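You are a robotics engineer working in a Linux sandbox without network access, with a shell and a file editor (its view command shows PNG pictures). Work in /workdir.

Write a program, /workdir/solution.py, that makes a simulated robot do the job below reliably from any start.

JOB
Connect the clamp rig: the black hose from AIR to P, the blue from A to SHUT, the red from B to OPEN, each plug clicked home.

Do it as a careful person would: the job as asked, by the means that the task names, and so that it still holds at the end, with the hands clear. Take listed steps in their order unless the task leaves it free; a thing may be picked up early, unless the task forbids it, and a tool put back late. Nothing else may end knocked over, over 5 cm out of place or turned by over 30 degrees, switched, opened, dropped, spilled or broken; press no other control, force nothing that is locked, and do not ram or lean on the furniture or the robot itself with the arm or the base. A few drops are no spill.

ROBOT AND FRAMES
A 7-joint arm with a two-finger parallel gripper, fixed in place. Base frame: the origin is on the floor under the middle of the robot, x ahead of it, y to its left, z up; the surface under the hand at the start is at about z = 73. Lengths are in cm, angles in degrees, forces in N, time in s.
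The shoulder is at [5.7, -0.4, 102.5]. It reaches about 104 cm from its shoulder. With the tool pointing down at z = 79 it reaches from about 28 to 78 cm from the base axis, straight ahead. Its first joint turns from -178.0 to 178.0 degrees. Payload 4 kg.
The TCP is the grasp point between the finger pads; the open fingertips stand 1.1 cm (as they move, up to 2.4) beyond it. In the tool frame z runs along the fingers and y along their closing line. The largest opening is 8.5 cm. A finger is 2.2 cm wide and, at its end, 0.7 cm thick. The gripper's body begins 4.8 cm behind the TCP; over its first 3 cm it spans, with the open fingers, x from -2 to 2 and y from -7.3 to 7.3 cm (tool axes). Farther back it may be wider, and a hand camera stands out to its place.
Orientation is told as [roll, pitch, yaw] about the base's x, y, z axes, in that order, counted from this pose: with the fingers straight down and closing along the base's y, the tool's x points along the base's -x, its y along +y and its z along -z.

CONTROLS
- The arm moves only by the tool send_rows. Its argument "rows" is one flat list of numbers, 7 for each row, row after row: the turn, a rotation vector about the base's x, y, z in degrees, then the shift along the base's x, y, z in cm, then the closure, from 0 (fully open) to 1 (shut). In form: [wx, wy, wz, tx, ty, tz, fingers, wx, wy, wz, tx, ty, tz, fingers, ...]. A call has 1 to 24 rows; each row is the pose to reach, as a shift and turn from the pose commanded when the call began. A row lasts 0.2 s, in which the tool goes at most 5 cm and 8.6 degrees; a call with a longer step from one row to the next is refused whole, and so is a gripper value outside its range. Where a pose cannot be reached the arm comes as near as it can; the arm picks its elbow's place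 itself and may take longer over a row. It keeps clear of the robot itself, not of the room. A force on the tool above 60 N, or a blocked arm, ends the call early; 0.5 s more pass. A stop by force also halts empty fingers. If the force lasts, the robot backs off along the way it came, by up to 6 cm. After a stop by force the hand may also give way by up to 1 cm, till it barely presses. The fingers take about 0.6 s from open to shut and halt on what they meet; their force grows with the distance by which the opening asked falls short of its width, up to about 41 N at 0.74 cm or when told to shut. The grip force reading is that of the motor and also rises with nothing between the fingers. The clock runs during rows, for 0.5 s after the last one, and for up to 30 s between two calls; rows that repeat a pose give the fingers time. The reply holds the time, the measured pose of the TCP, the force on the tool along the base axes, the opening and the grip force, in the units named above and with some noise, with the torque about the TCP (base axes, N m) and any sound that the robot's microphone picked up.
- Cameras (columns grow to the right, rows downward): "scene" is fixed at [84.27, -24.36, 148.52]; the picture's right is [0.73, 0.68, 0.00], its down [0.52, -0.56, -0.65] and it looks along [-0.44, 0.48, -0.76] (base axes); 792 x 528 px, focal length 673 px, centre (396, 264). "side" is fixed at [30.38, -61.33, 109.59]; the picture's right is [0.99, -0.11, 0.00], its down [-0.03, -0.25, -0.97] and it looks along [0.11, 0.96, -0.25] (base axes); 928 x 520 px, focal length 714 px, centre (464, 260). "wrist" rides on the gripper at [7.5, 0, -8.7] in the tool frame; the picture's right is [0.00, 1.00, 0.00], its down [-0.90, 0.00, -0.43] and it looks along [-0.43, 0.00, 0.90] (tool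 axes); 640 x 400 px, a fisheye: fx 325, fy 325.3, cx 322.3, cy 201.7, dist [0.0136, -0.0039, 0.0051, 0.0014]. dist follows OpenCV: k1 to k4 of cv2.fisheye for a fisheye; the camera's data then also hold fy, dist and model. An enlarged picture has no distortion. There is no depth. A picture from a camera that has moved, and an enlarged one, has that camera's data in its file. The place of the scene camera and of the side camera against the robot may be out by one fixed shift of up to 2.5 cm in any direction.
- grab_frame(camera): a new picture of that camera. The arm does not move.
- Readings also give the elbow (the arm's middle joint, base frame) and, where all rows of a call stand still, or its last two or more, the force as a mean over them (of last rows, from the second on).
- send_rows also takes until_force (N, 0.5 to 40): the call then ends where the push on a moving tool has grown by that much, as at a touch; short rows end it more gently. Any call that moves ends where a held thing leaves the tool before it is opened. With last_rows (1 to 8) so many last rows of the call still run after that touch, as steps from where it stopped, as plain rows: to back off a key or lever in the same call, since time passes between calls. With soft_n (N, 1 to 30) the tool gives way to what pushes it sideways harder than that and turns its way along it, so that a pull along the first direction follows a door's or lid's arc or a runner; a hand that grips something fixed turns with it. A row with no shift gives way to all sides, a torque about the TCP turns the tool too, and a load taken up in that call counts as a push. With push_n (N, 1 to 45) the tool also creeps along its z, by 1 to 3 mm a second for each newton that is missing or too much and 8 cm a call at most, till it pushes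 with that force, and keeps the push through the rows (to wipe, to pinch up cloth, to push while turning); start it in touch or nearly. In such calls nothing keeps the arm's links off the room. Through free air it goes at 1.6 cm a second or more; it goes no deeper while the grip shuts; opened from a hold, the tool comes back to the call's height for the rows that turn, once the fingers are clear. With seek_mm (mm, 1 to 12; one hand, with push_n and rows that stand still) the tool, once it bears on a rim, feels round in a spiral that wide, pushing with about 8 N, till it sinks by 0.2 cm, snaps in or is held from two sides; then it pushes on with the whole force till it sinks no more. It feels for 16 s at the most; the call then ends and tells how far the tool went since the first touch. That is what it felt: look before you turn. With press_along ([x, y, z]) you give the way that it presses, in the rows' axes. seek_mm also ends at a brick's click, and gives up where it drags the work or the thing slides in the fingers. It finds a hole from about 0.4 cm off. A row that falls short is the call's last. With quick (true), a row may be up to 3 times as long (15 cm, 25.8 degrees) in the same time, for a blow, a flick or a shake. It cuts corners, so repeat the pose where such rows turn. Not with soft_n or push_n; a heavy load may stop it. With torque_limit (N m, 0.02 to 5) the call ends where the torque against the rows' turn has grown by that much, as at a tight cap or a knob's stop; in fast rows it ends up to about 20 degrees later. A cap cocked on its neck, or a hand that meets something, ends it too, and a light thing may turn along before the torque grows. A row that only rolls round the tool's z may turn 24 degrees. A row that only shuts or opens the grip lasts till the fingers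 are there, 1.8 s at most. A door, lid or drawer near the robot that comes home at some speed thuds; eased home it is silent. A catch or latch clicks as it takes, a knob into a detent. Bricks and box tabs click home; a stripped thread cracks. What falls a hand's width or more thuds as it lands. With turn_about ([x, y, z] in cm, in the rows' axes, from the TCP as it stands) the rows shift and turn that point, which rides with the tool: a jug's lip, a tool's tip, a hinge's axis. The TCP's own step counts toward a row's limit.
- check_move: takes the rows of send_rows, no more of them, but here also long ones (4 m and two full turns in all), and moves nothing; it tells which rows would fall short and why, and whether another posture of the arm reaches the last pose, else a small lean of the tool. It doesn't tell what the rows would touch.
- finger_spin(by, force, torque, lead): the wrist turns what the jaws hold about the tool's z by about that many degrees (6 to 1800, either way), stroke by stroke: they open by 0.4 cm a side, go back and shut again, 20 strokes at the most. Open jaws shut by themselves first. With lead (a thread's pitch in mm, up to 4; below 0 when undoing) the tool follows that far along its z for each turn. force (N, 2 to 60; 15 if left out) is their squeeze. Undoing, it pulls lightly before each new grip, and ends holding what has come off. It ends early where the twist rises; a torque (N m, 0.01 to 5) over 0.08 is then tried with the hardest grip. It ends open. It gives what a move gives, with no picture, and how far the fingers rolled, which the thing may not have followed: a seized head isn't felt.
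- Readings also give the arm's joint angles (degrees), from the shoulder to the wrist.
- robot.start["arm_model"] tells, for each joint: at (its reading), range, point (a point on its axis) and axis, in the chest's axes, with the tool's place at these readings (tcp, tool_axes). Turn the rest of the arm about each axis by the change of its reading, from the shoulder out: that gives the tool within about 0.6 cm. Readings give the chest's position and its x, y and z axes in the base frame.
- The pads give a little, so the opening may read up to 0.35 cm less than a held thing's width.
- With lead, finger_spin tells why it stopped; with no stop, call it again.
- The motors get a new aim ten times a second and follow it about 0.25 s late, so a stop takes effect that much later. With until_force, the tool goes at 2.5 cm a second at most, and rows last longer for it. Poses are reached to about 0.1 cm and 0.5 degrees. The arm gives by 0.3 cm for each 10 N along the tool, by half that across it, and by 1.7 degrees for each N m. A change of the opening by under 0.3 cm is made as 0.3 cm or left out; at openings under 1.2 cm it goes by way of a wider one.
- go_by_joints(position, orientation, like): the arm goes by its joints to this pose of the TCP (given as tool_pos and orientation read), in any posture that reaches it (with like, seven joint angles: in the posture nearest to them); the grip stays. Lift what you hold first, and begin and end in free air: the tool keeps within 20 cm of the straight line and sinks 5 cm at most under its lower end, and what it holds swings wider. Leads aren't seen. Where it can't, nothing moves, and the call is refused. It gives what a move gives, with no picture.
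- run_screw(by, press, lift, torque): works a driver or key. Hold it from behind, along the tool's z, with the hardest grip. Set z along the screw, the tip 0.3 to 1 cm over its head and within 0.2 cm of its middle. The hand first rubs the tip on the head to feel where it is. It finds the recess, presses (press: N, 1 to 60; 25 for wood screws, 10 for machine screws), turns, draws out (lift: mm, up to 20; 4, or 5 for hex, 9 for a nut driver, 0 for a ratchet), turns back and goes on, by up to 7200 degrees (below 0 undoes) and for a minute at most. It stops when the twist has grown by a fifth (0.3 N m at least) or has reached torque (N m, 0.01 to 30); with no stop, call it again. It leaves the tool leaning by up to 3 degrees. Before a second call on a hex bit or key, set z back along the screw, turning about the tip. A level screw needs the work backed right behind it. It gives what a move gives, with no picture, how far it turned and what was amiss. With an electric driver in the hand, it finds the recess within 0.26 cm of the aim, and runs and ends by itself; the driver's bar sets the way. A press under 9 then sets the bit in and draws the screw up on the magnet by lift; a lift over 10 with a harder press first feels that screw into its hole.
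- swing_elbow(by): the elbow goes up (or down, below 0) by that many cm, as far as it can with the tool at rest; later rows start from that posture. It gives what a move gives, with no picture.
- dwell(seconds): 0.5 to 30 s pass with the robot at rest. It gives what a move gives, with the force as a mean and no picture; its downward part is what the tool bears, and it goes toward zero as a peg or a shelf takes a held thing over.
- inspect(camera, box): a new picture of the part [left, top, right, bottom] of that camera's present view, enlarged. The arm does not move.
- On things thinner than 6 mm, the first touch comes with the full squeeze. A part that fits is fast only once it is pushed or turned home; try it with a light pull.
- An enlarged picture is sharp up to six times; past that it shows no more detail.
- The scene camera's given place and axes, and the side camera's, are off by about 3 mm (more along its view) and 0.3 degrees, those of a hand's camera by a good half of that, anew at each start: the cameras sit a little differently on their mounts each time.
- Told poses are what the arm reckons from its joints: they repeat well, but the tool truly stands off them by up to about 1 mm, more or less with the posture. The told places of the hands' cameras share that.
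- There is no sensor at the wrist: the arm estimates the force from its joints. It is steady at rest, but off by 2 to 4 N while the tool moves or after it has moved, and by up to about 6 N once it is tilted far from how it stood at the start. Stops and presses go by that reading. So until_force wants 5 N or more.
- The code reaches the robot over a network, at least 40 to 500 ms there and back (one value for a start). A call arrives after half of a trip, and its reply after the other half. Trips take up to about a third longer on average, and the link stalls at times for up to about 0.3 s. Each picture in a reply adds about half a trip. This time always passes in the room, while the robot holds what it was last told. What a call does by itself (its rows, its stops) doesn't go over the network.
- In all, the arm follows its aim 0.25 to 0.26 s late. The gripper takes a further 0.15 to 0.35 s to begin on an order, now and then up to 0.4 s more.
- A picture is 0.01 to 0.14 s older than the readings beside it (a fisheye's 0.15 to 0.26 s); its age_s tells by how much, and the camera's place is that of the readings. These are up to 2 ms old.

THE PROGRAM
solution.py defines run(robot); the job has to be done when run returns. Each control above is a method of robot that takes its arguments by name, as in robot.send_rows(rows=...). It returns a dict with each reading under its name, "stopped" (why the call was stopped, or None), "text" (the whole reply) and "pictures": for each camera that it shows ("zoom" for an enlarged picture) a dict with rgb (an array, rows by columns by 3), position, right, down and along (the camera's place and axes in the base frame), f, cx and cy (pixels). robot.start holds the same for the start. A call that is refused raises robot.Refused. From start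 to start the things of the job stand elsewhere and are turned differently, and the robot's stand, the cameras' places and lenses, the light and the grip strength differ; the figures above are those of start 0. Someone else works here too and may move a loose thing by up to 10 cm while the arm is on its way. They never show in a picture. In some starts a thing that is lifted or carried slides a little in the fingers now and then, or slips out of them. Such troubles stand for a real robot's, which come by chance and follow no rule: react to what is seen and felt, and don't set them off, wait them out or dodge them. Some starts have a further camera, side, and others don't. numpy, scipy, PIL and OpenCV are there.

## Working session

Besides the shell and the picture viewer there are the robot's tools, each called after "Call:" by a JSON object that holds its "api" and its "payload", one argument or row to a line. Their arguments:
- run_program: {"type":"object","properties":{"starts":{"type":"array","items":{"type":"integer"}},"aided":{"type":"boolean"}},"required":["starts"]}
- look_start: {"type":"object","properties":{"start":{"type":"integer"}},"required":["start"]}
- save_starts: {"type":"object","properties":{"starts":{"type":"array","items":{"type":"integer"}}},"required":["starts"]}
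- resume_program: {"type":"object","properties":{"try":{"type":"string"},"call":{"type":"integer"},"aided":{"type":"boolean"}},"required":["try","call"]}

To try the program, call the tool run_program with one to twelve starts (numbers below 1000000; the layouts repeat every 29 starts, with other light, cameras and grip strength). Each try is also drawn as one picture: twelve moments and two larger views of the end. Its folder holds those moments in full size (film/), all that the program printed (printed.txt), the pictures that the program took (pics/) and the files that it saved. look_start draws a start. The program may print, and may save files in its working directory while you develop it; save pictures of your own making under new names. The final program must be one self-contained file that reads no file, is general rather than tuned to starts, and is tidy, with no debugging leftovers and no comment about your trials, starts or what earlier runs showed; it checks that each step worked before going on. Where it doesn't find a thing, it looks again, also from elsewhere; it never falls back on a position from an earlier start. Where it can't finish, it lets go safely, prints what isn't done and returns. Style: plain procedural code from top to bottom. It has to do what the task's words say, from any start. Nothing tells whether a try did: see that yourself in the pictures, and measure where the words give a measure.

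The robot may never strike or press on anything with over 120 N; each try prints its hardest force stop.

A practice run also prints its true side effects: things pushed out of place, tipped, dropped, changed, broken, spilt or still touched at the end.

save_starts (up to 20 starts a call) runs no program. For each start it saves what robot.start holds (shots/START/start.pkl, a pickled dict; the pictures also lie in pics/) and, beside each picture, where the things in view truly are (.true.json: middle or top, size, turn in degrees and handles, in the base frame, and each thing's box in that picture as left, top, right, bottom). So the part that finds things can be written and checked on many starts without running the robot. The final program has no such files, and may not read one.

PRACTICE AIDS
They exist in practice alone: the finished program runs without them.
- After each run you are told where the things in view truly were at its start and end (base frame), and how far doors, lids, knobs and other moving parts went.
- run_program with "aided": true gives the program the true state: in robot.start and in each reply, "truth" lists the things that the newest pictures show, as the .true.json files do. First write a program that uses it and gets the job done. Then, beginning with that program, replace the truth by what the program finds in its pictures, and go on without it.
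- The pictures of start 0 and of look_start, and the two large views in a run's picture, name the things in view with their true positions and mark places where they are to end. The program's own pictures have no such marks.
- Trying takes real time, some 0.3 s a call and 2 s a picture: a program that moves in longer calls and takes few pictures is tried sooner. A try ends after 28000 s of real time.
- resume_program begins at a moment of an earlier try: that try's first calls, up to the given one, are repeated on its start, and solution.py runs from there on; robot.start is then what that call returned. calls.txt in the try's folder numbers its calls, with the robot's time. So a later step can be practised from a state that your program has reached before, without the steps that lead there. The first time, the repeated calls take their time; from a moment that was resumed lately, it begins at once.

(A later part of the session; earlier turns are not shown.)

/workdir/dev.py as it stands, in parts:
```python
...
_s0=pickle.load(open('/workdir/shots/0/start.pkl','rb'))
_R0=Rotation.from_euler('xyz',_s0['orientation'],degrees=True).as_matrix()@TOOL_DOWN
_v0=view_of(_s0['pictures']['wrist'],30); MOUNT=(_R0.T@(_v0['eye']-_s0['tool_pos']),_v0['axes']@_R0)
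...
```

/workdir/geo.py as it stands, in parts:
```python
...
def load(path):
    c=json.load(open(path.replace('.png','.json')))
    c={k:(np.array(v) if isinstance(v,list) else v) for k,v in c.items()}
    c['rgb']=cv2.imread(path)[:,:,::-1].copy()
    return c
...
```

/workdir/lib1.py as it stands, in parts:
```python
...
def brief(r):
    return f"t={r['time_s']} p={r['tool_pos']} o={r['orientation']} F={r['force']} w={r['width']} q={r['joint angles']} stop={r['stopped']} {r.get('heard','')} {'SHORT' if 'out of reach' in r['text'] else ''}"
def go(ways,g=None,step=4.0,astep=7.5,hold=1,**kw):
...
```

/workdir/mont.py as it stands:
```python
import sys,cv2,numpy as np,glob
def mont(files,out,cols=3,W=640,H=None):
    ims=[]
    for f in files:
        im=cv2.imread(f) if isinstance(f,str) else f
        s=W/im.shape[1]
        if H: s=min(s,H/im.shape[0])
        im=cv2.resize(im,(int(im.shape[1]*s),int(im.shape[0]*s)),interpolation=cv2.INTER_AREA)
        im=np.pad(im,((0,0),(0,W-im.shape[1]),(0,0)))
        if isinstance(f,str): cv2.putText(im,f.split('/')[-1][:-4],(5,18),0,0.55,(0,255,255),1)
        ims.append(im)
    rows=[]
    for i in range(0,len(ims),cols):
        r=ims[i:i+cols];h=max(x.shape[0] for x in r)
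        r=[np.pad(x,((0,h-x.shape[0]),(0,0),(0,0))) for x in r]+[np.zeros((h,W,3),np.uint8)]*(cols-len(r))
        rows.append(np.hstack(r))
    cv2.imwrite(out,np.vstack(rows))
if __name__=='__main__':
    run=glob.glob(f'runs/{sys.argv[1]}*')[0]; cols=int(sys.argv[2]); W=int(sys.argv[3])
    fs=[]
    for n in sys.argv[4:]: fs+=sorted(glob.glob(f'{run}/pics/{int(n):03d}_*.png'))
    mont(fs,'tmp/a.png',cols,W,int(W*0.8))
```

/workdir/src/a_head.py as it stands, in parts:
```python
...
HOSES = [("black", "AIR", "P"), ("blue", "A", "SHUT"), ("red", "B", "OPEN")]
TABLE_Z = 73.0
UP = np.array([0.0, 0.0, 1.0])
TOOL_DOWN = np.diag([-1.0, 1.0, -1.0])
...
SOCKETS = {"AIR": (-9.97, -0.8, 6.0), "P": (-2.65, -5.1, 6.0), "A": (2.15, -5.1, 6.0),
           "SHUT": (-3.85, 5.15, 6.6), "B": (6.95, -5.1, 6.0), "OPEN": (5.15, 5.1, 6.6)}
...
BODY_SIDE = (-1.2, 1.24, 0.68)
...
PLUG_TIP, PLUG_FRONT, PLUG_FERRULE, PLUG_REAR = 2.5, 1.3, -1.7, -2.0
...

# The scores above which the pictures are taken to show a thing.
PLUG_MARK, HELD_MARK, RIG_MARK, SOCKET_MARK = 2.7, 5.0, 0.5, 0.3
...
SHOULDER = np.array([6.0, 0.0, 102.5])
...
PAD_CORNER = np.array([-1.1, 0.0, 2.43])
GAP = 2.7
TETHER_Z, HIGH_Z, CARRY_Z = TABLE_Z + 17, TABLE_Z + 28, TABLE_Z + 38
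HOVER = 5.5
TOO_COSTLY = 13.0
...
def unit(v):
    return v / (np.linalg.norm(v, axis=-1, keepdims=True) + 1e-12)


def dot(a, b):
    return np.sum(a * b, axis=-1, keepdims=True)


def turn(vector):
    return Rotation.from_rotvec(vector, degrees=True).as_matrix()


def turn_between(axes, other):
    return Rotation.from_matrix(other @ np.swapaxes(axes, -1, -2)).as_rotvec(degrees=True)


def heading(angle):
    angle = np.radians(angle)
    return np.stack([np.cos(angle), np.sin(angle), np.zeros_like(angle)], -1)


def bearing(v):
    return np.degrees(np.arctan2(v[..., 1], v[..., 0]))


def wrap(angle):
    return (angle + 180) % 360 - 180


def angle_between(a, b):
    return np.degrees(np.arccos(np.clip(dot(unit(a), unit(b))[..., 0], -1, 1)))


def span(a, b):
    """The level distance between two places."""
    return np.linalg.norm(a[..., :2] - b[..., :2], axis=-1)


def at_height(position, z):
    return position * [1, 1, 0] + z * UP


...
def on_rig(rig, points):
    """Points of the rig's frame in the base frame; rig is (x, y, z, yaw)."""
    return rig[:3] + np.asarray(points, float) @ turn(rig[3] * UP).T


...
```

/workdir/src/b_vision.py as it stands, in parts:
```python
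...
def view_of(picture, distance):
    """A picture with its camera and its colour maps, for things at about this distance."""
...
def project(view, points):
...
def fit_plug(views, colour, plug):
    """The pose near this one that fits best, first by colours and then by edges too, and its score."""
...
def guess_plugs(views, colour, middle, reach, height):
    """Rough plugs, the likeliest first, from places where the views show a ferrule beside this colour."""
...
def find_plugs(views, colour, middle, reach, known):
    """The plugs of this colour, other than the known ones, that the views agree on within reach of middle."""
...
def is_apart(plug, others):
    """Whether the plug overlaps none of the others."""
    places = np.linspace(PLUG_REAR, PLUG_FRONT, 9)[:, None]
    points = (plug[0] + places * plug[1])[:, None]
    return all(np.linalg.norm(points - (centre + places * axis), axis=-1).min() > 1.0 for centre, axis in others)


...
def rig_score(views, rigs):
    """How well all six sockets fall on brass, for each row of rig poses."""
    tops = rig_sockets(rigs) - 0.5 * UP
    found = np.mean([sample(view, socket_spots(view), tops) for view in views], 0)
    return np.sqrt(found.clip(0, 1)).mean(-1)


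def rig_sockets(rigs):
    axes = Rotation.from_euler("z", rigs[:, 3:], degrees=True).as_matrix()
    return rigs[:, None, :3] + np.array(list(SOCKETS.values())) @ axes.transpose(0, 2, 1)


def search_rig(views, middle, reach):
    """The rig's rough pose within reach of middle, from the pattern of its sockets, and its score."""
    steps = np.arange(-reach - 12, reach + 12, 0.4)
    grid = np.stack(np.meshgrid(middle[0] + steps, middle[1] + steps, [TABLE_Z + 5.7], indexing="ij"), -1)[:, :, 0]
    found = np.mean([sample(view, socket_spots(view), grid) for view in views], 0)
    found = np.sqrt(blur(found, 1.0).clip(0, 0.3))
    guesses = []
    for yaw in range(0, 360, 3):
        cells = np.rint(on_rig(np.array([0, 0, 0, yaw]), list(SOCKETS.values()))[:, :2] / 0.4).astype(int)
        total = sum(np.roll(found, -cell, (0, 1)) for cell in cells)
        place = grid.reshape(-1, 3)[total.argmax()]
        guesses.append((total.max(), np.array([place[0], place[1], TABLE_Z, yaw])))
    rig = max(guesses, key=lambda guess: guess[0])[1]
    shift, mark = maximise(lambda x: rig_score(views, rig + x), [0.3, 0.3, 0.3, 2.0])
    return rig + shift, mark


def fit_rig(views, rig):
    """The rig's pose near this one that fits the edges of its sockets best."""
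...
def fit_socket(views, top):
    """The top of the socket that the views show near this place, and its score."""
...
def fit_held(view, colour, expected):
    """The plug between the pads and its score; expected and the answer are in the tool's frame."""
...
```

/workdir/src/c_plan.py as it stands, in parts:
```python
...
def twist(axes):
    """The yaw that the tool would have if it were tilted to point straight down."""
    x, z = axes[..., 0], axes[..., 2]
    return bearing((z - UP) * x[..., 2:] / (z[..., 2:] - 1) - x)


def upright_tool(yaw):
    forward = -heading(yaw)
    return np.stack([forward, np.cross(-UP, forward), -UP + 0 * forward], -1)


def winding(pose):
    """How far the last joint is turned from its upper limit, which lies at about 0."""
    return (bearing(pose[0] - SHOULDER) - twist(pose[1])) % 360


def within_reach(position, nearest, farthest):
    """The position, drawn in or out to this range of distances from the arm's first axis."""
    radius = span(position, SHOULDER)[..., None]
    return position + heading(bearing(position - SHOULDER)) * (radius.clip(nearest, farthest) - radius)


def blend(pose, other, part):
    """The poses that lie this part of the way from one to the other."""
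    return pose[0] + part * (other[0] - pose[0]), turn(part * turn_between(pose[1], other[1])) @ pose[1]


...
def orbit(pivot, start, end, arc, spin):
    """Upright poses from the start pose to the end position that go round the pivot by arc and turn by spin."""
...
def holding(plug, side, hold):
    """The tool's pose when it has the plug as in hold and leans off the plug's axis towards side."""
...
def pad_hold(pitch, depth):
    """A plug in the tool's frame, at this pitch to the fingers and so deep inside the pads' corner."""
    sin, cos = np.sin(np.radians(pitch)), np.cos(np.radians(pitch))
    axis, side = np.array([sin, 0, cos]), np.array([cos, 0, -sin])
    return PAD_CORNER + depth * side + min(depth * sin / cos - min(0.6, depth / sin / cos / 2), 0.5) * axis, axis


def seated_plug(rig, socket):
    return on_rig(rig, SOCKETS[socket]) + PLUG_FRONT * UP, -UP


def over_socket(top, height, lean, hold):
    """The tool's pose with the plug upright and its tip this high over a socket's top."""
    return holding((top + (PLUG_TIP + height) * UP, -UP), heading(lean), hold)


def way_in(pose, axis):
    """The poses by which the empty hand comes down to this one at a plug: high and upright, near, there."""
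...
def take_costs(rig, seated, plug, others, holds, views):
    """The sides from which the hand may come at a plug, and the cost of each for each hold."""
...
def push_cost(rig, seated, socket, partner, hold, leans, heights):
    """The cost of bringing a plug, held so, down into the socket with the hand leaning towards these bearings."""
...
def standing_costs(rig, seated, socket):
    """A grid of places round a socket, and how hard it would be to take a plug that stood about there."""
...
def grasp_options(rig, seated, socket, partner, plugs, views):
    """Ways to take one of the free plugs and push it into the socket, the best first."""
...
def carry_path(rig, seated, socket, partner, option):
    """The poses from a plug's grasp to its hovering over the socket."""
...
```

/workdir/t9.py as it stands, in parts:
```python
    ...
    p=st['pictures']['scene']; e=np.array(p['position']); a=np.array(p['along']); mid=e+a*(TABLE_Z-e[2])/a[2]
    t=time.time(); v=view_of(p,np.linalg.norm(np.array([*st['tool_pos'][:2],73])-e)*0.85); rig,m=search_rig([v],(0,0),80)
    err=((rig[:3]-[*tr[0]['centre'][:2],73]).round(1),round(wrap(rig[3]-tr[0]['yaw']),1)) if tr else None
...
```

```bash
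cd /workdir; cat > src/d_motion.py <<'E'
# ---------------------------------------------------------------- moving and looking

def new_cell(robot):
    """What the program knows: the robot's last reply, its hand camera, the rig and the plugs that are home."""
    cell = {"robot": robot, "reply": robot.start, "closure": 0.0, "lens_shift": 0.0,
            "rig": None, "seated": set(), "homes": {}, "failed": []}
    position, axes = tool_pose(cell)
    cell["lens"] = view_of(robot.start["pictures"]["wrist"], 30)
    cell["mount"] = (cell["lens"]["eye"] - position) @ axes, cell["lens"]["axes"] @ axes
    return cell


def tool_pose(cell):
    axes = Rotation.from_euler("xyz", cell["reply"]["orientation"], degrees=True).as_matrix()
    return np.array(cell["reply"]["tool_pos"], float), axes @ TOOL_DOWN


def rows_from(start, poses, closure):
    rows, last = [], np.zeros(3)
    for position, axes in poses:
        short = turn_between(start[1], axes)
        last = min(short, short - 360 * unit(short), key=lambda vector: np.linalg.norm(vector - last))
        rows += [*last, *(position - start[0]), closure]
    return [float(value) for value in rows]


def move(cell, poses, step=4.0, rest=1, **limits):
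    """Take the tool through the poses in rows of at most this length.  True if nothing stopped it."""
    path = [tool_pose(cell)]
    for pose in poses:
        last = path[-1]
        count = 1 + int(max(np.linalg.norm(pose[0] - last[0]) / step,
                            np.linalg.norm(turn_between(last[1], pose[1])) / min(8.0, 3 * step)))
        path += [blend(last, pose, (k + 1) / count) for k in range(count)]
    path += path[-1:] * rest
    for k in range(0, len(path) - 1, 22):
        cell["reply"] = cell["robot"].send_rows(rows=rows_from(path[k], path[k + 1:k + 23], cell["closure"]), **limits)
        if cell["reply"]["stopped"] or "out of reach" in cell["reply"]["text"]:
            return False
    return True


def shift(cell, vector, **options):
    position, axes = tool_pose(cell)
    return move(cell, [(position + vector, axes)], **options)


def set_opening(cell, opening):
    cell["closure"] = 1 - opening / FULL_OPENING
    move(cell, [], rest=3)


def has_plug(cell):
    return cell["closure"] == 1 and abs(cell["reply"]["width"] - 2 * BODY_SIDE[2]) < 0.2


def in_reach(cell, poses):
    return "every row is in reach" in cell["robot"].check_move(rows=rows_from(tool_pose(cell), poses, 0.0))["text"]


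def rise(cell):
    """Draw the hand back and up, till it is upright and over everything."""
    pose = tool_pose(cell)
    if pose[0][2] < HIGH_Z - 1 or pose[1][2, 2] > -0.99:
        high, near, _ = way_in(pose, -UP)
        if pose[0][2] < TETHER_Z and not move(cell, [near], step=2.0, rest=0):
            shift(cell, 5 * UP, step=2.0)
        if not move(cell, [high]):
            by_joints(cell, high)


def by_joints(cell, pose):
    """Go to a high pose by the joints, ending with the elbow up."""
    angles = Rotation.from_matrix(pose[1] @ TOOL_DOWN).as_euler("xyz", degrees=True)
    like = [-bearing(pose[0] - SHOULDER) * -1, 15, 0, 90, 0, 75, 180 - winding(pose)]
    cell["reply"] = cell["robot"].go_by_joints(position=pose[0].tolist(), orientation=angles.tolist(),
                                               like=[float(angle) for angle in like])


def travel(cell, pose, wind):
    """Go over everything to a high and upright pose, with the last joint wound as told."""
    rise(cell)
    start = tool_pose(cell)
    wound = 180 - cell["reply"]["joint angles"][6]
    wound += wrap(winding(start) - wound)
    arc = wrap(bearing(pose[0] - SHOULDER) - bearing(start[0] - SHOULDER))
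    spin = arc + wound - wind - wrap(winding(pose) - wind)
    if not move(cell, orbit(SHOULDER, start, pose[0], arc, spin), rest=2):
        rise(cell)
        by_joints(cell, pose)


def look(cell, target, radius):
    """A view by the hand's camera, enlarged to show this radius round the target."""
    (position, axes), (place, aim) = tool_pose(cell), cell["mount"]
    lens = dict(cell["lens"], eye=position + axes @ place, axes=aim @ axes.T)
    distance, size = np.linalg.norm(target - lens["eye"]), np.array(lens["rgb"].shape[1::-1])
    half = max(int(lens["focal"][0] * np.arctan(radius / distance)), 54)
    if 2 * half < size[1]:
        middle = project(lens, target).clip(half, size - half).astype(int)
        box = [*(middle - half).tolist(), *(middle + half).tolist()]
        view = view_of(cell["robot"].inspect(camera="wrist", box=box)["pictures"]["zoom"], distance)
    else:
        view = view_of(cell["robot"].grab_frame(camera="wrist")["pictures"]["wrist"], distance)
    axes = view["axes"].T @ aim
    view["tool"] = view["eye"] - axes @ place, axes
    view["eye"] = view["eye"] + cell["lens_shift"] * axes[:, 2]
    return view


def survey(cell, middle, target, radius):
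    """Views of the target from three places high over middle."""
    out = bearing(middle - SHOULDER)
    places = [within_reach(at_height(middle + ahead * heading(out) + aside * heading(out + 90), HIGH_Z), 28, 62)
              for ahead, aside in ((4, -14), (-9, 0), (4, 14))]
    if span(places[2], tool_pose(cell)[0]) < span(places[0], tool_pose(cell)[0]):
        places.reverse()
    views = []
    for place in places:
        travel(cell, (place, upright_tool(out - 180)), 180)
        views.append(look(cell, target, radius))
    return views


E
cat > src/e_job.py <<'E'
# ---------------------------------------------------------------- finding things

def rig_guesses(cell):
    """Places where the rig may be: where it was, then where the cameras show it with the arm here and there."""
    if cell["rig"] is not None:
        yield cell["rig"]
    for direction in (0, -45, 45, -90, 90):
        under = at_height(tool_pose(cell)[0], TABLE_Z)
        for camera in ("scene", "wrist"):
            picture = cell["robot"].grab_frame(camera=camera)["pictures"][camera]
            rig, mark = search_rig([view_of(picture, 0.85 * np.linalg.norm(picture["position"] - under))], SHOULDER, 75)
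            if mark > RIG_MARK and 25 < span(rig, SHOULDER) < 80:
                yield rig
        travel(cell, (at_height(SHOULDER + 36 * heading(direction), HIGH_Z), upright_tool(direction - 180)), 180)


def check_rig(cell):
    """Find the rig and see that the seated plugs are still there.  Gives the views, or None without a rig."""
    for guess in rig_guesses(cell):
        middle = at_height(guess[:3], TABLE_Z + 5)
        views = survey(cell, middle, middle, 17)
        rig, mark = search_rig(views, middle, 12)
        if mark < RIG_MARK:
            continue
        if cell["rig"] is None or span(rig, cell["rig"]) > 0.6 or abs(wrap(rig[3] - cell["rig"][3])) > 3:
            rig = fit_rig(views, rig)
            cell["lens_shift"] += rig[2] - TABLE_Z
            for view in views:
                view["eye"] -= (rig[2] - TABLE_Z) * UP
            cell["rig"] = np.array([rig[0], rig[1], TABLE_Z, rig[3]])
        for colour, *sockets in HOSES:
            cell["seated"] -= {name for name in cell["seated"] & {*sockets}
                               if not shows_seated(views, colour, seated_plug(cell["rig"], name))}
        return views
    return None


def shows_seated(views, colour, expected):
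    plug, mark = fit_plug(views, colour, expected)
    return mark > SEATED_MARK and np.linalg.norm(plug[0] - expected[0]) < 1.0


def find_hose(cell, colour):
    """The plugs of a hose that is not connected yet, and the views that show them."""
    middle = cell["rig"][:3]
    wide, tried = survey(cell, middle, middle, 90), []
    for place, _ in guess_plugs(wide, colour, middle, 64, 2):
        if len(tried) < 3 and 25 < span(place, SHOULDER) < 80 and all(span(place, other) > 10 for other in tried):
            tried.append(place)
            inwards = min(10, span(middle, place)) * heading(bearing(middle - place))
            views = survey(cell, place + inwards, place, 13)
            plugs = find_plugs(views, colour, place, 12, [])
            if plugs:
                return plugs, views
    return [], wide


def find_free_end(cell, colour, partner, views):
    """The free plug of a hose that has one end seated, and the views that show it."""
    known = seated_plug(cell["rig"], partner)
    plugs = find_plugs(views, colour, known[0], 14, [known])
    if not plugs:
        middle = at_height(known[0], TABLE_Z + 3)
        views = survey(cell, middle, middle, 20)
        plugs = find_plugs(views, colour, middle, 24, [known])
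    return plugs, views


# ---------------------------------------------------------------- handling a plug

def take(cell, colour, option):
    """From high over a plug, go down and close on it.  True if the fingers have it."""
    plug = option["plug"]
    set_opening(cell, GAP)
    if not move(cell, [way_in(holding(plug, option["side"], option["hold"]), plug[1])[1]], step=3.0, rest=2):
        return False
    view = look(cell, plug[0], 4)
    (centre, axis), mark = fit_plug([view], colour, plug)
    sight = unit(centre - view["eye"])
    centre = centre + dot(plug[0] - centre, sight) * sight
    if mark < NEAR_MARK or np.linalg.norm(centre - plug[0]) > 1.2 or angle_between(axis, plug[1]) > 25:
        return False
    pose = holding((centre, plug[1]), option["side"], option["hold"])
    if not move(cell, [blend(tool_pose(cell), pose, 0.8)], step=0.5, rest=0, until_force=12):
        return False
    if not move(cell, [pose], step=0.2, until_force=8):
        if np.linalg.norm(tool_pose(cell)[0] - pose[0]) > 0.5:
            return False
        shift(cell, 0.15 * UP)
    set_opening(cell, 0)
    return has_plug(cell)


def let_go(cell):
    set_opening(cell, GAP)
    rise(cell)


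def put_down(cell, colour, partner):
    """Set the held plug down where it is easy to take again, and let it go."""
    rig, (position, axes) = cell["rig"], tool_pose(cell)
    tethered = partner in cell["seated"]
    move(cell, [(at_height(position, max(position[2], TETHER_Z if tethered else HIGH_Z)), axes)], step=2.0)
    if tethered:
        spots, costs = standing_costs(rig, cell["seated"], partner)
        apart = span(spots, on_rig(rig, SOCKETS[partner]))
        costs += abs(apart - 8) / 2 + span(spots, position) / 10
        spot = spots.reshape(-1, 3)[costs.argmin()]
        pose = at_height(spot, TETHER_Z), upright_tool(twist(axes))
        move(cell, [(at_height(position, TETHER_Z), pose[1]), pose], step=2.0)
    else:
        spot = at_height(cell["homes"][colour], TABLE_Z + PLUG_TIP)
        travel(cell, (at_height(spot, HIGH_Z), upright_tool(bearing(spot - SHOULDER) - 235)), 235)
    shift(cell, (spot[2] + 4 - tool_pose(cell)[0][2]) * UP, step=2.0)
    shift(cell, -3.7 * UP, step=0.4, until_force=6)
    let_go(cell)


def relocate(cell, colour, partner, plugs, views):
    """Take a plug in whatever way the hand can, and set it down in a better place."""
    holds = [pad_hold(pitch, depth) for pitch in (10, 20, 35, 50, 65, 80) for depth in (0.5, 0.8)]
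    options = []
    for plug in plugs:
        others = [other for other in plugs if other is not plug]
        others += [seated_plug(cell["rig"], partner)] if partner in cell["seated"] else []
        sides, costs = take_costs(cell["rig"], cell["seated"], plug, others, holds, views)
        options += [{"cost": cost, "plug": plug, "side": sides[i], "hold": holds[k]} for (k, i), cost in np.ndenumerate(costs)]
    option = min(options, key=lambda option: option["cost"])
    high = way_in(holding(option["plug"], option["side"], option["hold"]), option["plug"][1])[0]
    if option["cost"] < 20:
        travel(cell, high, winding(high))
        if take(cell, colour, option):
            put_down(cell, colour, partner)
        else:
            let_go(cell)


def look_at_hold(cell, colour, hold, below):
    """How the plug now sits in the fingers (None if it does not), from a view that reaches so far under its tip."""
    position, axes = tool_pose(cell)
    view = look(cell, position + axes @ (hold[0] + (0.3 + below / 2) * hold[1]), 3.0 + below / 2)
    hold, mark = fit_held(view, colour, hold)
    return hold if mark > HELD_MARK and has_plug(cell) else None, view


def line_up(cell, socket, partner, hold, lean, top, height):
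    """Bring the plug upright to this height over the socket.  Gives the lean that it took, or None."""
    changes = np.arange(-30, 31, 5.0)
    costs = push_cost(cell["rig"], cell["seated"], socket, partner, hold, lean + changes, [3]) + abs(changes) / 5
    lean += changes[costs.argmin()]
    if costs.min() < TOO_COSTLY and move(cell, [over_socket(top, height, lean, hold)], step=1.2, rest=3):
        return lean
    return None


def push_home(cell, mouth):
    """Push the plug in from where its tip is at the socket's mouth.  True if it clicks."""
    resting = cell["reply"]["force"][2]
    move(cell, [(mouth[0] - 0.7 * UP, mouth[1])], step=0.25, rest=0, until_force=9)
    if tool_pose(cell)[0][2] > mouth[0][2] - 0.45:
        return False
    for _ in range(9):
        if "snap" in cell["reply"]["text"] or cell["reply"]["force"][2] - resting > 34:
            break
        shift(cell, -0.2 * UP, rest=0)
    return "snap" in cell["reply"]["text"]


def seat(cell, colour, socket, partner, hold, lean):
    """From over the socket, line the plug up by eye and push it home.  True if it clicks."""
    top = on_rig(cell["rig"], SOCKETS[socket])
    for _ in range(4):
        hold, _ = look_at_hold(cell, colour, hold, 0)
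        if hold is None or (lean := line_up(cell, socket, partner, hold, lean, top, HOVER)) is None:
            return False
        views = [look(cell, top, 2.5)]
        for _ in range(3):
            aim = over_socket(top, 1.1, lean, hold)
            move(cell, [aim], step=1.0, rest=3)
            hold, view = look_at_hold(cell, colour, hold, 1.8)
            top, mark = fit_socket(views + [view], top)
            if hold is None or mark < SOCKET_MARK:
                return False
            better = over_socket(top, 1.1, lean, hold)
            if np.linalg.norm(better[0] - aim[0]) < 0.6 and np.linalg.norm(turn_between(aim[1], better[1])) < 4:
                break
        move(cell, [over_socket(top, 0.6, lean, hold)], step=0.5, rest=2)
        if push_home(cell, over_socket(top, 0, lean, hold)):
            return True
        shift(cell, 5 * UP, step=0.6, rest=2)
    return False


def connect(cell, colour, socket, partner, views):
    """One try at getting a free plug of this hose home in the socket."""
    rig, seated = cell["rig"], cell["seated"]
    plugs, views = find_free_end(cell, colour, partner, views) if partner in seated else find_hose(cell, colour)
    if not plugs:
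        return
    aside = wrap(bearing(plugs[0][0] - SHOULDER) - bearing(rig[:3] - SHOULDER))
    cell["homes"].setdefault(colour, SHOULDER + 49 * heading(bearing(rig[:3] - SHOULDER) + np.sign(aside) * max(abs(aside), 35)))
    options = grasp_options(rig, seated, socket, partner, plugs, views)
    for _ in range(6):
        if not options:
            break
        option = options[0]
        fetch = way_in(holding(option["plug"], option["side"], option["hold"]), option["plug"][1])
        carry = carry_path(rig, seated, socket, partner, option)
        travel(cell, fetch[0], option["wind"])
        if in_reach(cell, fetch[1:] + carry + [(carry[-1][0] - (HOVER + 1.5) * UP, carry[-1][1])]):
            if not take(cell, colour, option):
                let_go(cell)
                return
            if move(cell, carry[:2], step=1.5, rest=0) and move(cell, carry[2:-1], step=3.5) and move(cell, carry[-1:], step=2.0, rest=3) \
                    and seat(cell, colour, socket, partner, option["hold"], option["lean"]):
                seated.add(socket)
                let_go(cell)
            elif has_plug(cell):
                put_down(cell, colour, partner)
            else:
                let_go(cell)
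            return
        options = [other for other in options if other["plug"] is not option["plug"]
                   or angle_between(other["side"], option["side"]) > 25 or abs(wrap(other["lean"] - option["lean"])) > 15]
    relocate(cell, colour, partner, plugs, views)


# ---------------------------------------------------------------- the job

def run(robot):
    cell = new_cell(robot)
    steps = [(colour, *ends) for colour, first, second in HOSES for ends in ((first, second), (second, first))]
    tries = {socket: 0 for socket in SOCKETS}
    while (views := check_rig(cell)) is not None:
        left = [step for step in steps if step[1] not in cell["seated"]]
        if not left or tries[left[0][1]] == MOST_TRIES:
            break
        tries[left[0][1]] += 1
        connect(cell, *left[0], views)
    missing = [f"{colour} plug in {socket}" for colour, socket, _ in steps if socket not in cell["seated"]]
    print("Not done: " + ", ".join(missing) if missing else "All six plugs are clicked home.")
E
sed -i 's/^PLUG_MARK.*/PLUG_MARK, NEAR_MARK, SEATED_MARK, HELD_MARK, RIG_MARK, SOCKET_MARK = 2.7, 2.0, 1.5, 5.0, 0.45, 0.25/; s/^GAP = 2.7/FULL_OPENING, GAP = 8.5, 2.7/; s/^TOO_COSTLY.*/&\nMOST_TRIES = 3/' src/a_head.py
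sed -i 's/like = \[-bearing(pose\[0\] - SHOULDER) \* -1,/like = [bearing(pose[0] - SHOULDER),/' src/d_motion.py
grep -n "joint angles\|q=" runs/009_start0/printed.txt | head -20 | cut -c1-220; grep -m3 -n -i "snap" runs/011_start0/printed.txt runs/010_start0/printed.txt| cut -c1-400
```

```text
4:t=17.5 p=[48.16, 18.96, 77.67] o=[0.5, 44.9, 175.3] F=[-0.8, 1.3, -2.6] w=3.0 q=[90.0, 71.5, 67.4, 137.2, 35.5, -34.8, -104.2] stop=None  
5:t=19.2 p=[48.27, 19.03, 75.6] o=[-0.4, 44.9, 174.6] F=[0.6, 1.5, -0.3] w=3.0 q=[89.1, 75.2, 65.3, 136.7, 31.8, -37.1, -104.4] stop=None  
6:t=20.2 p=[48.21, 18.98, 75.69] o=[0.0, 45.2, 175.4] F=[-0.2, 1.5, -0.5] w=1.36 q=[89.5, 75.7, 65.7, 137.1, 31.4, -37.8, -103.8] stop=None  
7:t=29.2 p=[53.07, 10.28, 111.94] o=[0.1, -45.1, -86.0] F=[1.7, -0.1, -2.6] w=1.36 q=[40.6, 35.4, 11.1, 60.4, 34.4, 104.7, 66.8] stop=None  
12:AIR t=37.8 p=[53.11, 10.23, 81.23] o=[0.0, -45.9, -86.3] F=[-2.4, 1.2, 20.7] w=1.36 q=[40.8, 56.1, 10.1, 82.0, 32.2, 71.1, 41.8] stop=None snap 
13:t=41.1 p=[52.69, 15.82, 98.35] o=[-0.1, -44.8, -85.8] F=[0.2, 1.5, 0.6] w=3.24 q=[43.7, 44.8, 8.2, 67.8, 30.8, 94.1, 52.5] stop=None  
19:t=50.7 p=[46.64, 9.72, 82.24] o=[0.1, -31.9, -85.6] F=[-0.1, 0.7, 0.2] w=3.2 q=[42.4, 42.6, 13.9, 101.2, 23.5, 54.4, 46.8] stop=None  
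21:t=52.5 p=[46.81, 7.1, 78.01] o=[0.1, -31.9, -86.2] F=[2.1, -1.0, 0.7] w=3.2 q=[40.2, 46.8, 14.8, 104.3, 25.1, 46.8, 45.2] stop=None  
22:t=54.0 p=[46.53, 7.12, 78.16] o=[-0.3, -32.0, -86.2] F=[-4.2, -0.4, 2.0] w=1.4 q=[40.1, 46.7, 14.6, 104.2, 24.8, 47.5, 45.3] stop=None  
24:t=55.8 p=[47.15, 7.1, 89.92] o=[-0.1, -32.1, -85.7] F=[1.5, -0.2, -1.1] w=1.36 q=[40.2, 33.9, 14.8, 99.6, 24.0, 62.8, 53.4] stop=None  
35:joint angles: [42.5, 33.6, 18.6, 123.7, 50.0, 29.4, 51.4]
41:P t=62.6 p=[46.41, 3.41, 82.94] o=[0.0, -32.6, -56.2] F=[-0.1, -1.4, -0.3] w=1.36 q=[42.5, 33.6, 18.6, 123.7, 50.0, 29.4, 51.4] stop=stopped in row 12: the force on the tool changed by as much as was asked; the comman
42:t=66.1 p=[44.03, 6.84, 102.21] o=[0.1, -31.7, -56.0] F=[0.0, -0.5, -3.6] w=3.24 q=[42.0, 10.6, 8.5, 108.5, 33.6, 65.0, 74.6] stop=None  
48:t=78.5 p=[41.4, 29.95, 77.65] o=[0.3, 45.0, 2.4] F=[1.9, 0.4, 2.6] w=2.96 q=[25.2, 69.4, -7.3, 55.9, -12.9, 95.5, 155.5] stop=None  
49:t=80.3 p=[41.36, 29.94, 75.59] o=[0.3, 45.0, 1.9] F=[2.1, -0.3, 1.9] w=2.92 q=[25.0, 71.2, -7.4, 55.9, -12.7, 93.7, 155.7] stop=None  
50:t=81.7 p=[41.41, 29.94, 75.71] o=[-0.3, 45.0, 1.7] F=[0.5, 0.3, 0.2] w=1.4 q=[25.2, 71.2, -7.3, 55.5, -12.5, 94.2, 155.4] stop=None  
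51:t=96.1 p=[45.86, -4.13, 112.02] o=[-0.4, -45.0, 94.1] F=[-0.2, 0.5, -1.1] w=1.36 q=[-8.4, 28.0, 39.3, 78.0, -47.0, 114.8, -42.8] stop=None  
56:A t=104.7 p=[45.9, -4.26, 81.05] o=[-0.6, -45.8, 94.4] F=[-2.4, -0.2, 23.1] w=1.36 q=[-15.3, 53.0, 27.8, 98.5, -53.3, 81.9, -13.3] stop=None snap 
57:t=108.2 p=[46.33, -9.93, 98.26] o=[-0.1, -45.1, 93.9] F=[-0.7, 2.1, -1.8] w=3.24 q=[-18.6, 39.5, 32.4, 84.3, -44.4, 102.5, -27.7] stop=None  
63:t=118.1 p=[50.88, -3.24, 82.34] o=[0.2, -32.0, 83.7] F=[0.9, 1.8, 1.2] w=3.28 q=[-2.1, 46.3, 35.4, 101.3, -57.7, 71.3, -28.5] stop=None  
runs/011_start0/printed.txt:1:[-1.  -0.1  0. ] 3 [(np.float64(1.88), 15.3, ''), (np.float64(2.27), 13.9, 'snap')] [-2.5, -0.4, 13.9] [-0.21, 0.12, -0.24] [0.0, -48.6, -86.4]
runs/011_start0/printed.txt:4:[-1.  -0.1  0. ] 6 [(np.float64(1.68), 20.4, ''), (np.float64(1.72), 23.6, ''), (np.float64(2.44), 16.9, 'snap')] [-3.0, 0.5, 16.9] [-0.95, 0.01, 0.14] [-0.1, -52.1, -86.5]
```

```bash
cd /workdir; ls runs/009_start0/pics | head -20; cat > src/z_dev.py <<'E'


# ================= DEV LOGGING (not in the final program)
import time as _time
np.set_printoptions(suppress=True, linewidth=200)
_D = {"calls": 0, "pics": 0, "t": 0, "truth": {}, "cell": None, "cpu": _time.process_time()}
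def _desc(pl):
    c, a = pl; return f"{(c+0.25*a).round(2)} y{wrap(bearing(a)-90):.0f} t{angle_between(a,-UP):.0f}"
def _log(*a): print(f"[{_D['calls']} p{_D['pics']} {_D['t']:.0f}s]", *a)
def _true(colour, near):
    ts = [t for t in _D["truth"].get("list", []) if t["name"] == colour + " plug"]
    if not ts: return ""
    t = min(ts, key=lambda t: np.linalg.norm(np.array(t["centre"]) - near))
    return f"| true {t['centre']} y{t.get('yaw')} t{t.get('tilt')}"
class _Proxy:
    def __init__(self, robot): self._r = robot; self.start = robot.start; self.Refused = robot.Refused
    def __getattr__(self, name):
        def call(**kw):
            r = getattr(self._r, name)(**kw); _D["calls"] += 1; _D["pics"] += len(r.get("pictures") or {})
            _D["t"] = r.get("time_s", _D["t"])
            if r.get("truth") and r.get("pictures"): _D["truth"]["list"] = r["truth"]
            if name == "check_move" and "every row is in reach" not in r["text"]: _log("CHECK", r["text"][:260].replace("\n", " "))
            elif name == "go_by_joints": _log("JOINTS", r["joint angles"])
            elif name == "send_rows" and (r["stopped"] or "out of reach" in r["text"]):
                _log("STOP", (r["stopped"] or "out of reach")[:90], r["tool_pos"], r["force"], r["joint angles"])
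            if r.get("heard") and r["heard"] != "snap": _log("HEARD", r["heard"])
            return r
        return call
def _wrap(name, after):
    f = globals()[name]
    def g(*a, **k):
        r = f(*a, **k); after(r, *a, **k); return r
    globals()[name] = g
def _hold(h): return f"{h[0].round(2)} a{np.degrees(np.arctan2(h[1][0],h[1][2])):.1f} s{np.degrees(h[1][1]):.1f}"
def _loc(p):
    rig = _D["cell"]["rig"]; return ((p - rig[:3]) @ turn(rig[3] * UP)).round(1)
def _q(cell): return f"q{np.rint(cell['reply']['joint angles']).astype(int)}"
_marks = []
_wrap("new_cell", lambda r, *a: _D.update(cell=r))
_wrap("fit_plug", lambda r, *a: _marks.append(round(float(r[1]), 2)))
_wrap("search_rig", lambda r, v, *a: _D.update(rigmark=(r[0].round(2), round(float(r[1]), 2))))
_wrap("fit_rig", lambda r, *a: _log("fit_rig", r.round(2), [(t["centre"], t["yaw"]) for t in _D["truth"].get("list", []) if "rig" in t["name"]]))
_seen = []
_f0 = shows_seated
def shows_seated(views, colour, expected):
    plug, mark = fit_plug(views, colour, expected); _marks.pop(); r = _f0(views, colour, expected); _marks.pop()
    _seen.append(f"{colour[:3]} {mark:.1f} {(plug[0]-expected[0]).round(2)} {'' if r else 'NO'} {_true(colour, expected[0])[7:]}"); return r
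def _rig(r, cell): _log("check_rig", _D.get("rigmark"), sorted(cell["seated"]), _q(cell), *["\n      " + s for s in _seen]); _seen.clear()
_wrap("check_rig", _rig)
def _found(r, views, colour, *a):
    _log("find", colour, _marks[-7:], *[f"\n      {_desc(p)} loc{_loc(p[0])} {_true(colour, p[0])}" for p in r]); _marks.clear()
_wrap("find_plugs", _found)
def _take(r, cell, colour, o):
    rig = cell["rig"]
    _log("take", r, f"cost {o['cost']:.1f} {_hold(o['hold'])} side{(o['side'] @ turn(rig[3]*UP)).round(1)} L{wrap(o.get('lean',0)-rig[3]):.0f} w{o.get('wind',0):.0f} spin{o.get('spin',0):.0f} arc{o.get('arc',0):.0f}",
         "near", _marks[-1:], "width", cell["reply"]["width"], cell["reply"]["finger_force"], _q(cell), _true(colour, o["plug"][0])); _marks.clear()
_wrap("take", _take)
def _held(r, view, colour, e):
    p, R = view["tool"]; q = (p + R @ r[0][0], R @ r[0][1]); _log("  held", _hold(r[0]), f"m{r[1]:.1f}", _desc(q), _true(colour, q[0]))
_wrap("fit_held", _held)
_wrap("fit_socket", lambda r, v, top: _log("  socket", r[0].round(2), (r[0] - top).round(2), "loc", ((r[0] - _D["cell"]["rig"][:3]) @ turn(_D["cell"]["rig"][3] * UP)).round(2), f"m{r[1]:.2f}"))
_f1 = push_home
def push_home(cell, mouth):
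    tr = []; f = globals()["move"]
    def m(c, *a, **k):
        r = f(c, *a, **k); tr.append((round(float(mouth[0][2] - c["reply"]["tool_pos"][2]), 2), c["reply"]["force"][2])); return r
    f0 = cell["reply"]["force"]; globals()["move"] = m; r = _f1(cell, mouth); globals()["move"] = f
    _log("  push", r, f0, tr, cell["reply"]["force"], _q(cell)); return r
_wrap("line_up", lambda r, c, s, p, h, lean, *a: _log("  line_up", r, "from", lean) if r != lean else None)
_wrap("put_down", lambda r, *a: _log("put_down"))
_wrap("relocate", lambda r, *a: _log("relocate"))
_wrap("connect", lambda r, cell, colour, socket, *a: _log("== connect", colour, socket, socket in cell["seated"], f"cpu {_time.process_time()-_D['cpu']:.0f}"))
_run = run
def run(robot):
    _run(_Proxy(robot))
E
cat > build.sh <<'E'
#!/bin/bash
cd /workdir; cat src/[a-y]_*.py > final.py; if [ "$1" = final ]; then cp final.py solution.py; else cat final.py src/z_dev.py > solution.py; fi; python3 -c "import ast;ast.parse(open('/workdir/solution.py').read())" && wc -l solution.py
E
chmod +x build.sh; ./build.sh; python3 -c "import solution"
```

```text
000_scene.json
000_scene.png
000_side.json
000_side.png
000_wrist.json
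000_wrist.png
005_zoom.json
005_zoom.png
007_zoom.json
007_zoom.png
010_zoom.json
010_zoom.png
018_side.json
018_side.png
021_zoom.json
021_zoom.png
022_zoom.json
022_zoom.png
024_zoom.json
024_zoom.png
1139 solution.py
```

Call:
{"api": "run_program", "payload": {
  "starts": [0],
  "aided": true
}}

```text
start 0: the program ran to its end; ended at 116 s after 91 calls; force stops 0; side effects: none; picture: runs/012_start0/film.png
truly, at the start (base frame, cm): black hose middle [39.2, 22.1, 73.5]; black plug middle [49.9, 23.2, 73.9], turned -83.0 degrees; black plug middle [49.4, 18.9, 73.7], turned -95.0 degrees; blue hose middle [50.7, 28.1, 73.5]; blue plug middle [40.3, 25.8, 73.9], turned 102.0 degrees; blue plug middle [40.2, 29.9, 73.7], turned 92.0 degrees; red hose middle [48.0, 38.9, 73.5]; red plug middle [38.8, 33.4, 73.9], turned 122.0 degrees; red plug middle [37.4, 37.5, 73.7], turned 110.0 degrees; clamp rig middle [51.2, -1.5, 76.6], turned -106.0 degrees
truly, at the end (base frame, cm): black hose middle [48.5, 6.4, 88.3]; black plug middle [46.8, 6.6, 76.4], turned -35.0 degrees; black plug middle [53.2, 8.3, 80.1], turned -34.0 degrees; blue hose middle [50.7, 28.1, 73.5]; blue plug middle [40.3, 25.8, 73.9], turned 102.0 degrees; blue plug middle [40.2, 29.9, 73.7], turned 92.0 degrees; red hose middle [48.0, 38.9, 73.5]; red plug middle [38.8, 33.4, 73.9], turned 122.0 degrees; red plug middle [37.4, 37.5, 73.7], turned 110.0 degrees; clamp rig middle [51.2, -1.5, 76.6], turned -106.0 degrees
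[20 p10 22s] find black [3.9, 3.87, 2.46, 2.44, 1.8, 1.77, 1.33] 
      [49.52 18.88 73.66] y-96 t90 loc[-19.1  -7.7   0.7] | true [49.4, 18.9, 73.7] y-95.0 t90 
      [50.05 23.17 73.86] y-88 t97 loc[-23.3  -8.4   0.8] | true [49.9, 23.2, 73.9] y-83.0 t98
[22 p10 26s] CHECK would fall short: row 8, 9 (row 8: joint 5, 6 at its end (1 is at the shoulder); short by 0.1 cm and 15.0 degrees; another posture of the arm reaches the last pose)
[30 p11 39s] take True cost 6.0 [-0.64  0.    2.13] a57.0 s0.0 side[ 0. -0.  1.] L-164 w210 spin96 arc0 near [3.8] width 1.36 40.3 q[ 73  55  50 131  37 -21 -90] | true [49.4, 18.9, 73.7] y-95.0 t90
[35 p12 51s]   held [-0.63  0.01  2.05] a56.8 s0.8 m8.8 [53.44  8.32 86.83] y-118 t1 | true [53.4, 8.3, 86.9] y-33.0 t1
[39 p14 55s]   held [-0.61  0.02  2.03] a56.6 s0.8 m7.7 [53.41  8.21 82.37] y98 t0 | true [53.3, 8.2, 82.4] y-34.0 t1
[39 p14 55s]   socket [53.3   8.29 78.99] [-0.08  0.05 -0.01] loc [-9.99 -0.89  5.99] m0.55
[46 p14 63s]   push True [1.3, -1.2, 0.2] [(0.46, 6.0), (0.66, 5.4), (0.71, 6.9), (0.8, 10.4), (0.85, 12.4), (1.27, 8.6)] [-2.4, 3.9, 8.6] q[46 66 18 71 28 82 43]
[49 p14 69s] == connect black AIR True cpu 4
[55 p17 76s] check_rig (array([ 51.36,  -1.53,  71.94, 253.86]), 0.66) ['AIR'] q[ -1  31  29  74 -15  78  27] 
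      bla 4.2 [ 0.04 -0.12  0.14]  [53.2, 8.3, 80.1] y-34.0 t1
[55 p17 76s] find black [2.02, 1.98, 2.08, 2.56, 2.08, 2.27, 2.17]
[61 p20 83s] find black [2.7, 2.7, 2.48, 2.34, 2.21, 2.19, 2.21]
[61 p20 83s] == connect black P False cpu 6
[67 p23 89s] check_rig (array([ 51.33,  -1.53,  71.87, 253.86]), 0.66) ['AIR'] q[  0  31  30  75 -15  78  28] 
      bla 4.1 [ 0.05 -0.13  0.13]  [53.2, 8.3, 80.1] y-34.0 t1
[67 p23 89s] find black [2.32, 2.05, 2.55, 2.3, 2.19, 1.77, 2.11]
[73 p26 96s] find black [2.67, 2.67, 2.28, 2.14, 2.2, 2.1, 2.1]
[73 p26 96s] == connect black P False cpu 8
[79 p29 103s] check_rig (array([ 51.35,  -1.52,  71.88, 253.77]), 0.66) ['AIR'] q[  0  31  32  74 -16  79  29] 
      bla 4.1 [ 0.05 -0.05  0.19]  [53.2, 8.3, 80.1] y-34.0 t1
[79 p29 103s] find black [2.24, 2.03, 2.5, 2.23, 2.05, 1.94, 2.16]
[85 p32 110s] find black [2.64, 2.64, 2.34, 2.08, 2.19, 2.1, 2.12]
[85 p32 110s] == connect black P False cpu 11
[91 p35 116s] check_rig (array([ 51.32,  -1.54,  71.86, 253.78]), 0.66) ['AIR'] q[  1  32  33  74 -17  79  30] 
      bla 4.1 [ 0.02 -0.09  0.1 ]  [53.2, 8.3, 80.1] y-34.0 t1
Not done: black plug in P, blue plug in A, blue plug in SHUT, red plug in B, red plug in OPEN
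```

```bash
cd /workdir; cat >> dev.py <<'E'
def rundir(run): return sorted(glob.glob(f'/workdir/runs/{run}*'))[0]
def pfile(run,k): return [f for f in sorted(glob.glob(rundir(run)+'/pics/*.png'),key=lambda f:int(f.split('/')[-1].split('_')[0])) if '/000_' not in f][k-1]
def pk(run,k): return geo.load(pfile(run,k))
E
cat > m.py <<'E'
from dev import *
run,cols,W=sys.argv[1],int(sys.argv[2]),int(sys.argv[3])
mont([pfile(run,int(k)) for k in sys.argv[4:]],'tmp/a.png',cols,W)
E
python3 m.py 012 3 560 15 16 17 18 19 20
```

```text
(no output)
```

View /workdir/tmp/a.png

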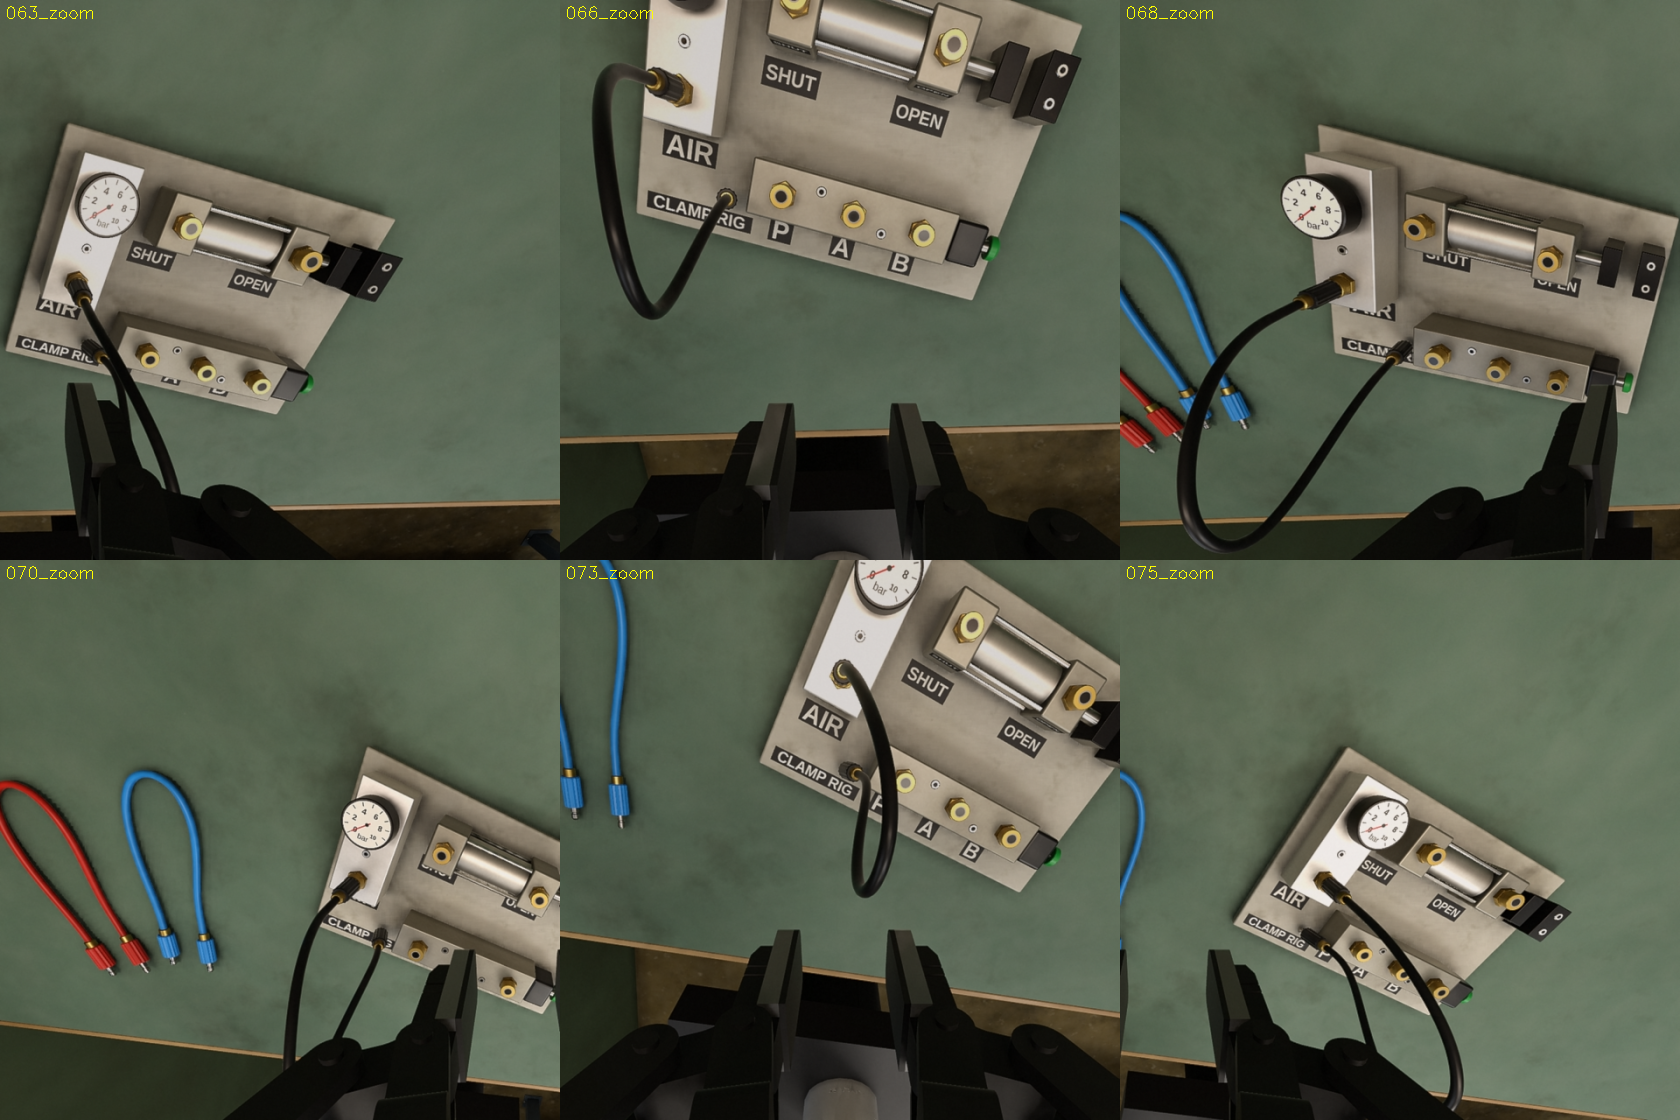

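```bash
cd /workdir; head -3 runs/012_start0/printed.txt; python3 - <<'E'
s=open('src/d_motion.py').read()
old=s[s.index('def survey('):]
new='''def survey(cell, middle, target, radius, aside):
    """Views of the target from three places high over middle, the outer two this far to either side."""
    out = bearing(middle - SHOULDER)
    places = [within_reach(at_height(middle + ahead * heading(out) + left * heading(out + 90), HIGH_Z), 28, 62)
              for ahead, left in ((0, -aside), (0.55 * aside, 0), (0, aside))]
    if span(places[2], tool_pose(cell)[0]) < span(places[0], tool_pose(cell)[0]):
        places.reverse()
    views, cell["closure"] = [], 0.0
    for place in places:
        travel(cell, (place, upright_tool(out - 180)), 180)
        views.append(look(cell, target, radius))
    return views


'''
s=s.replace(old,new); open('src/d_motion.py','w').write(s)
s=open('src/e_job.py').read()
old=s[s.index('def find_hose('):s.index('# ---------------------------------------------------------------- handling')]
new='''def plug_guesses(cell, colour, known):
    """Places where a free plug may be: by its hose's seated end, then where wide pictures show the like."""
    yield from (at_height(centre, TABLE_Z + 3) for centre, _ in known)
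    middle, tried = cell["rig"][:3], []
    for plug in guess_plugs(survey(cell, middle, middle, 90, 14), colour, middle, 64, 2):
        place = plug[0]
        if 25 < span(place, SHOULDER) < 80 and is_apart(plug, known) and all(span(place, old) > 10 for old in tried):
            tried.append(place)
            yield place
        if len(tried) == 3:
            return


def find_free_plugs(cell, colour, known):
    """The plugs of a hose other than the known ones, and the views that show them."""
    middle = cell["rig"][:3]
    for place in plug_guesses(cell, colour, known):
        if span(place, middle) < 18:
            views = survey(cell, place, place, 11, 22)
        else:
            views = survey(cell, place + 10 * heading(bearing(middle - place)), place, 11, 14)
        if plugs := find_plugs(views, colour, place, 12, known):
            return plugs, views
    return [], []


'''
s=s.replace(old,new)
s=s.replace('views = survey(cell, middle, middle, 17)','views = survey(cell, middle, middle, 13, 16)')
s=s.replace('rig = fit_rig(views, rig)\n','rig = fit_rig(views, np.array([rig[0], rig[1], TABLE_Z, rig[3]]))\n')
s=s.replace('plugs, views = find_free_end(cell, colour, partner, views) if partner in seated else find_hose(cell, colour)','plugs, views = find_free_plugs(cell, colour, [seated_plug(rig, partner)] if partner in seated else [])')
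s=s.replace('def connect(cell, colour, socket, partner, views):','def connect(cell, colour, socket, partner):').replace('connect(cell, *left[0], views)','connect(cell, *left[0])')
s=s.replace('while (views := check_rig(cell)) is not None:','while check_rig(cell):').replace('''        return views
    return None


def shows''','''        return True
    return False


def shows''').replace('  Gives the views, or None without a rig.','  False if there is no rig.')
open('src/e_job.py','w').write(s)
s=open('src/b_vision.py').read()
s=s.replace('tops = rig_sockets(rigs) - 0.5 * UP','tops = rig_sockets(rigs) - 1.0 * UP').replace('[TABLE_Z + 5.7]','[TABLE_Z + 5.2]')
open('src/b_vision.py','w').write(s)
E
./build.sh
```

```text
[8 p4 11s] fit_rig [ 51.39  -1.56  72.91 253.89] [([51.2, -1.5, 76.6], -106.0)]
[8 p4 11s] check_rig (array([ 51.32,  -1.51,  71.81, 254.02]), 0.66) [] q[-23  29  -8  75   4  76  13]
[20 p10 22s] find black [3.9, 3.87, 2.46, 2.44, 1.8, 1.77, 1.33] 
1139 solution.py
```

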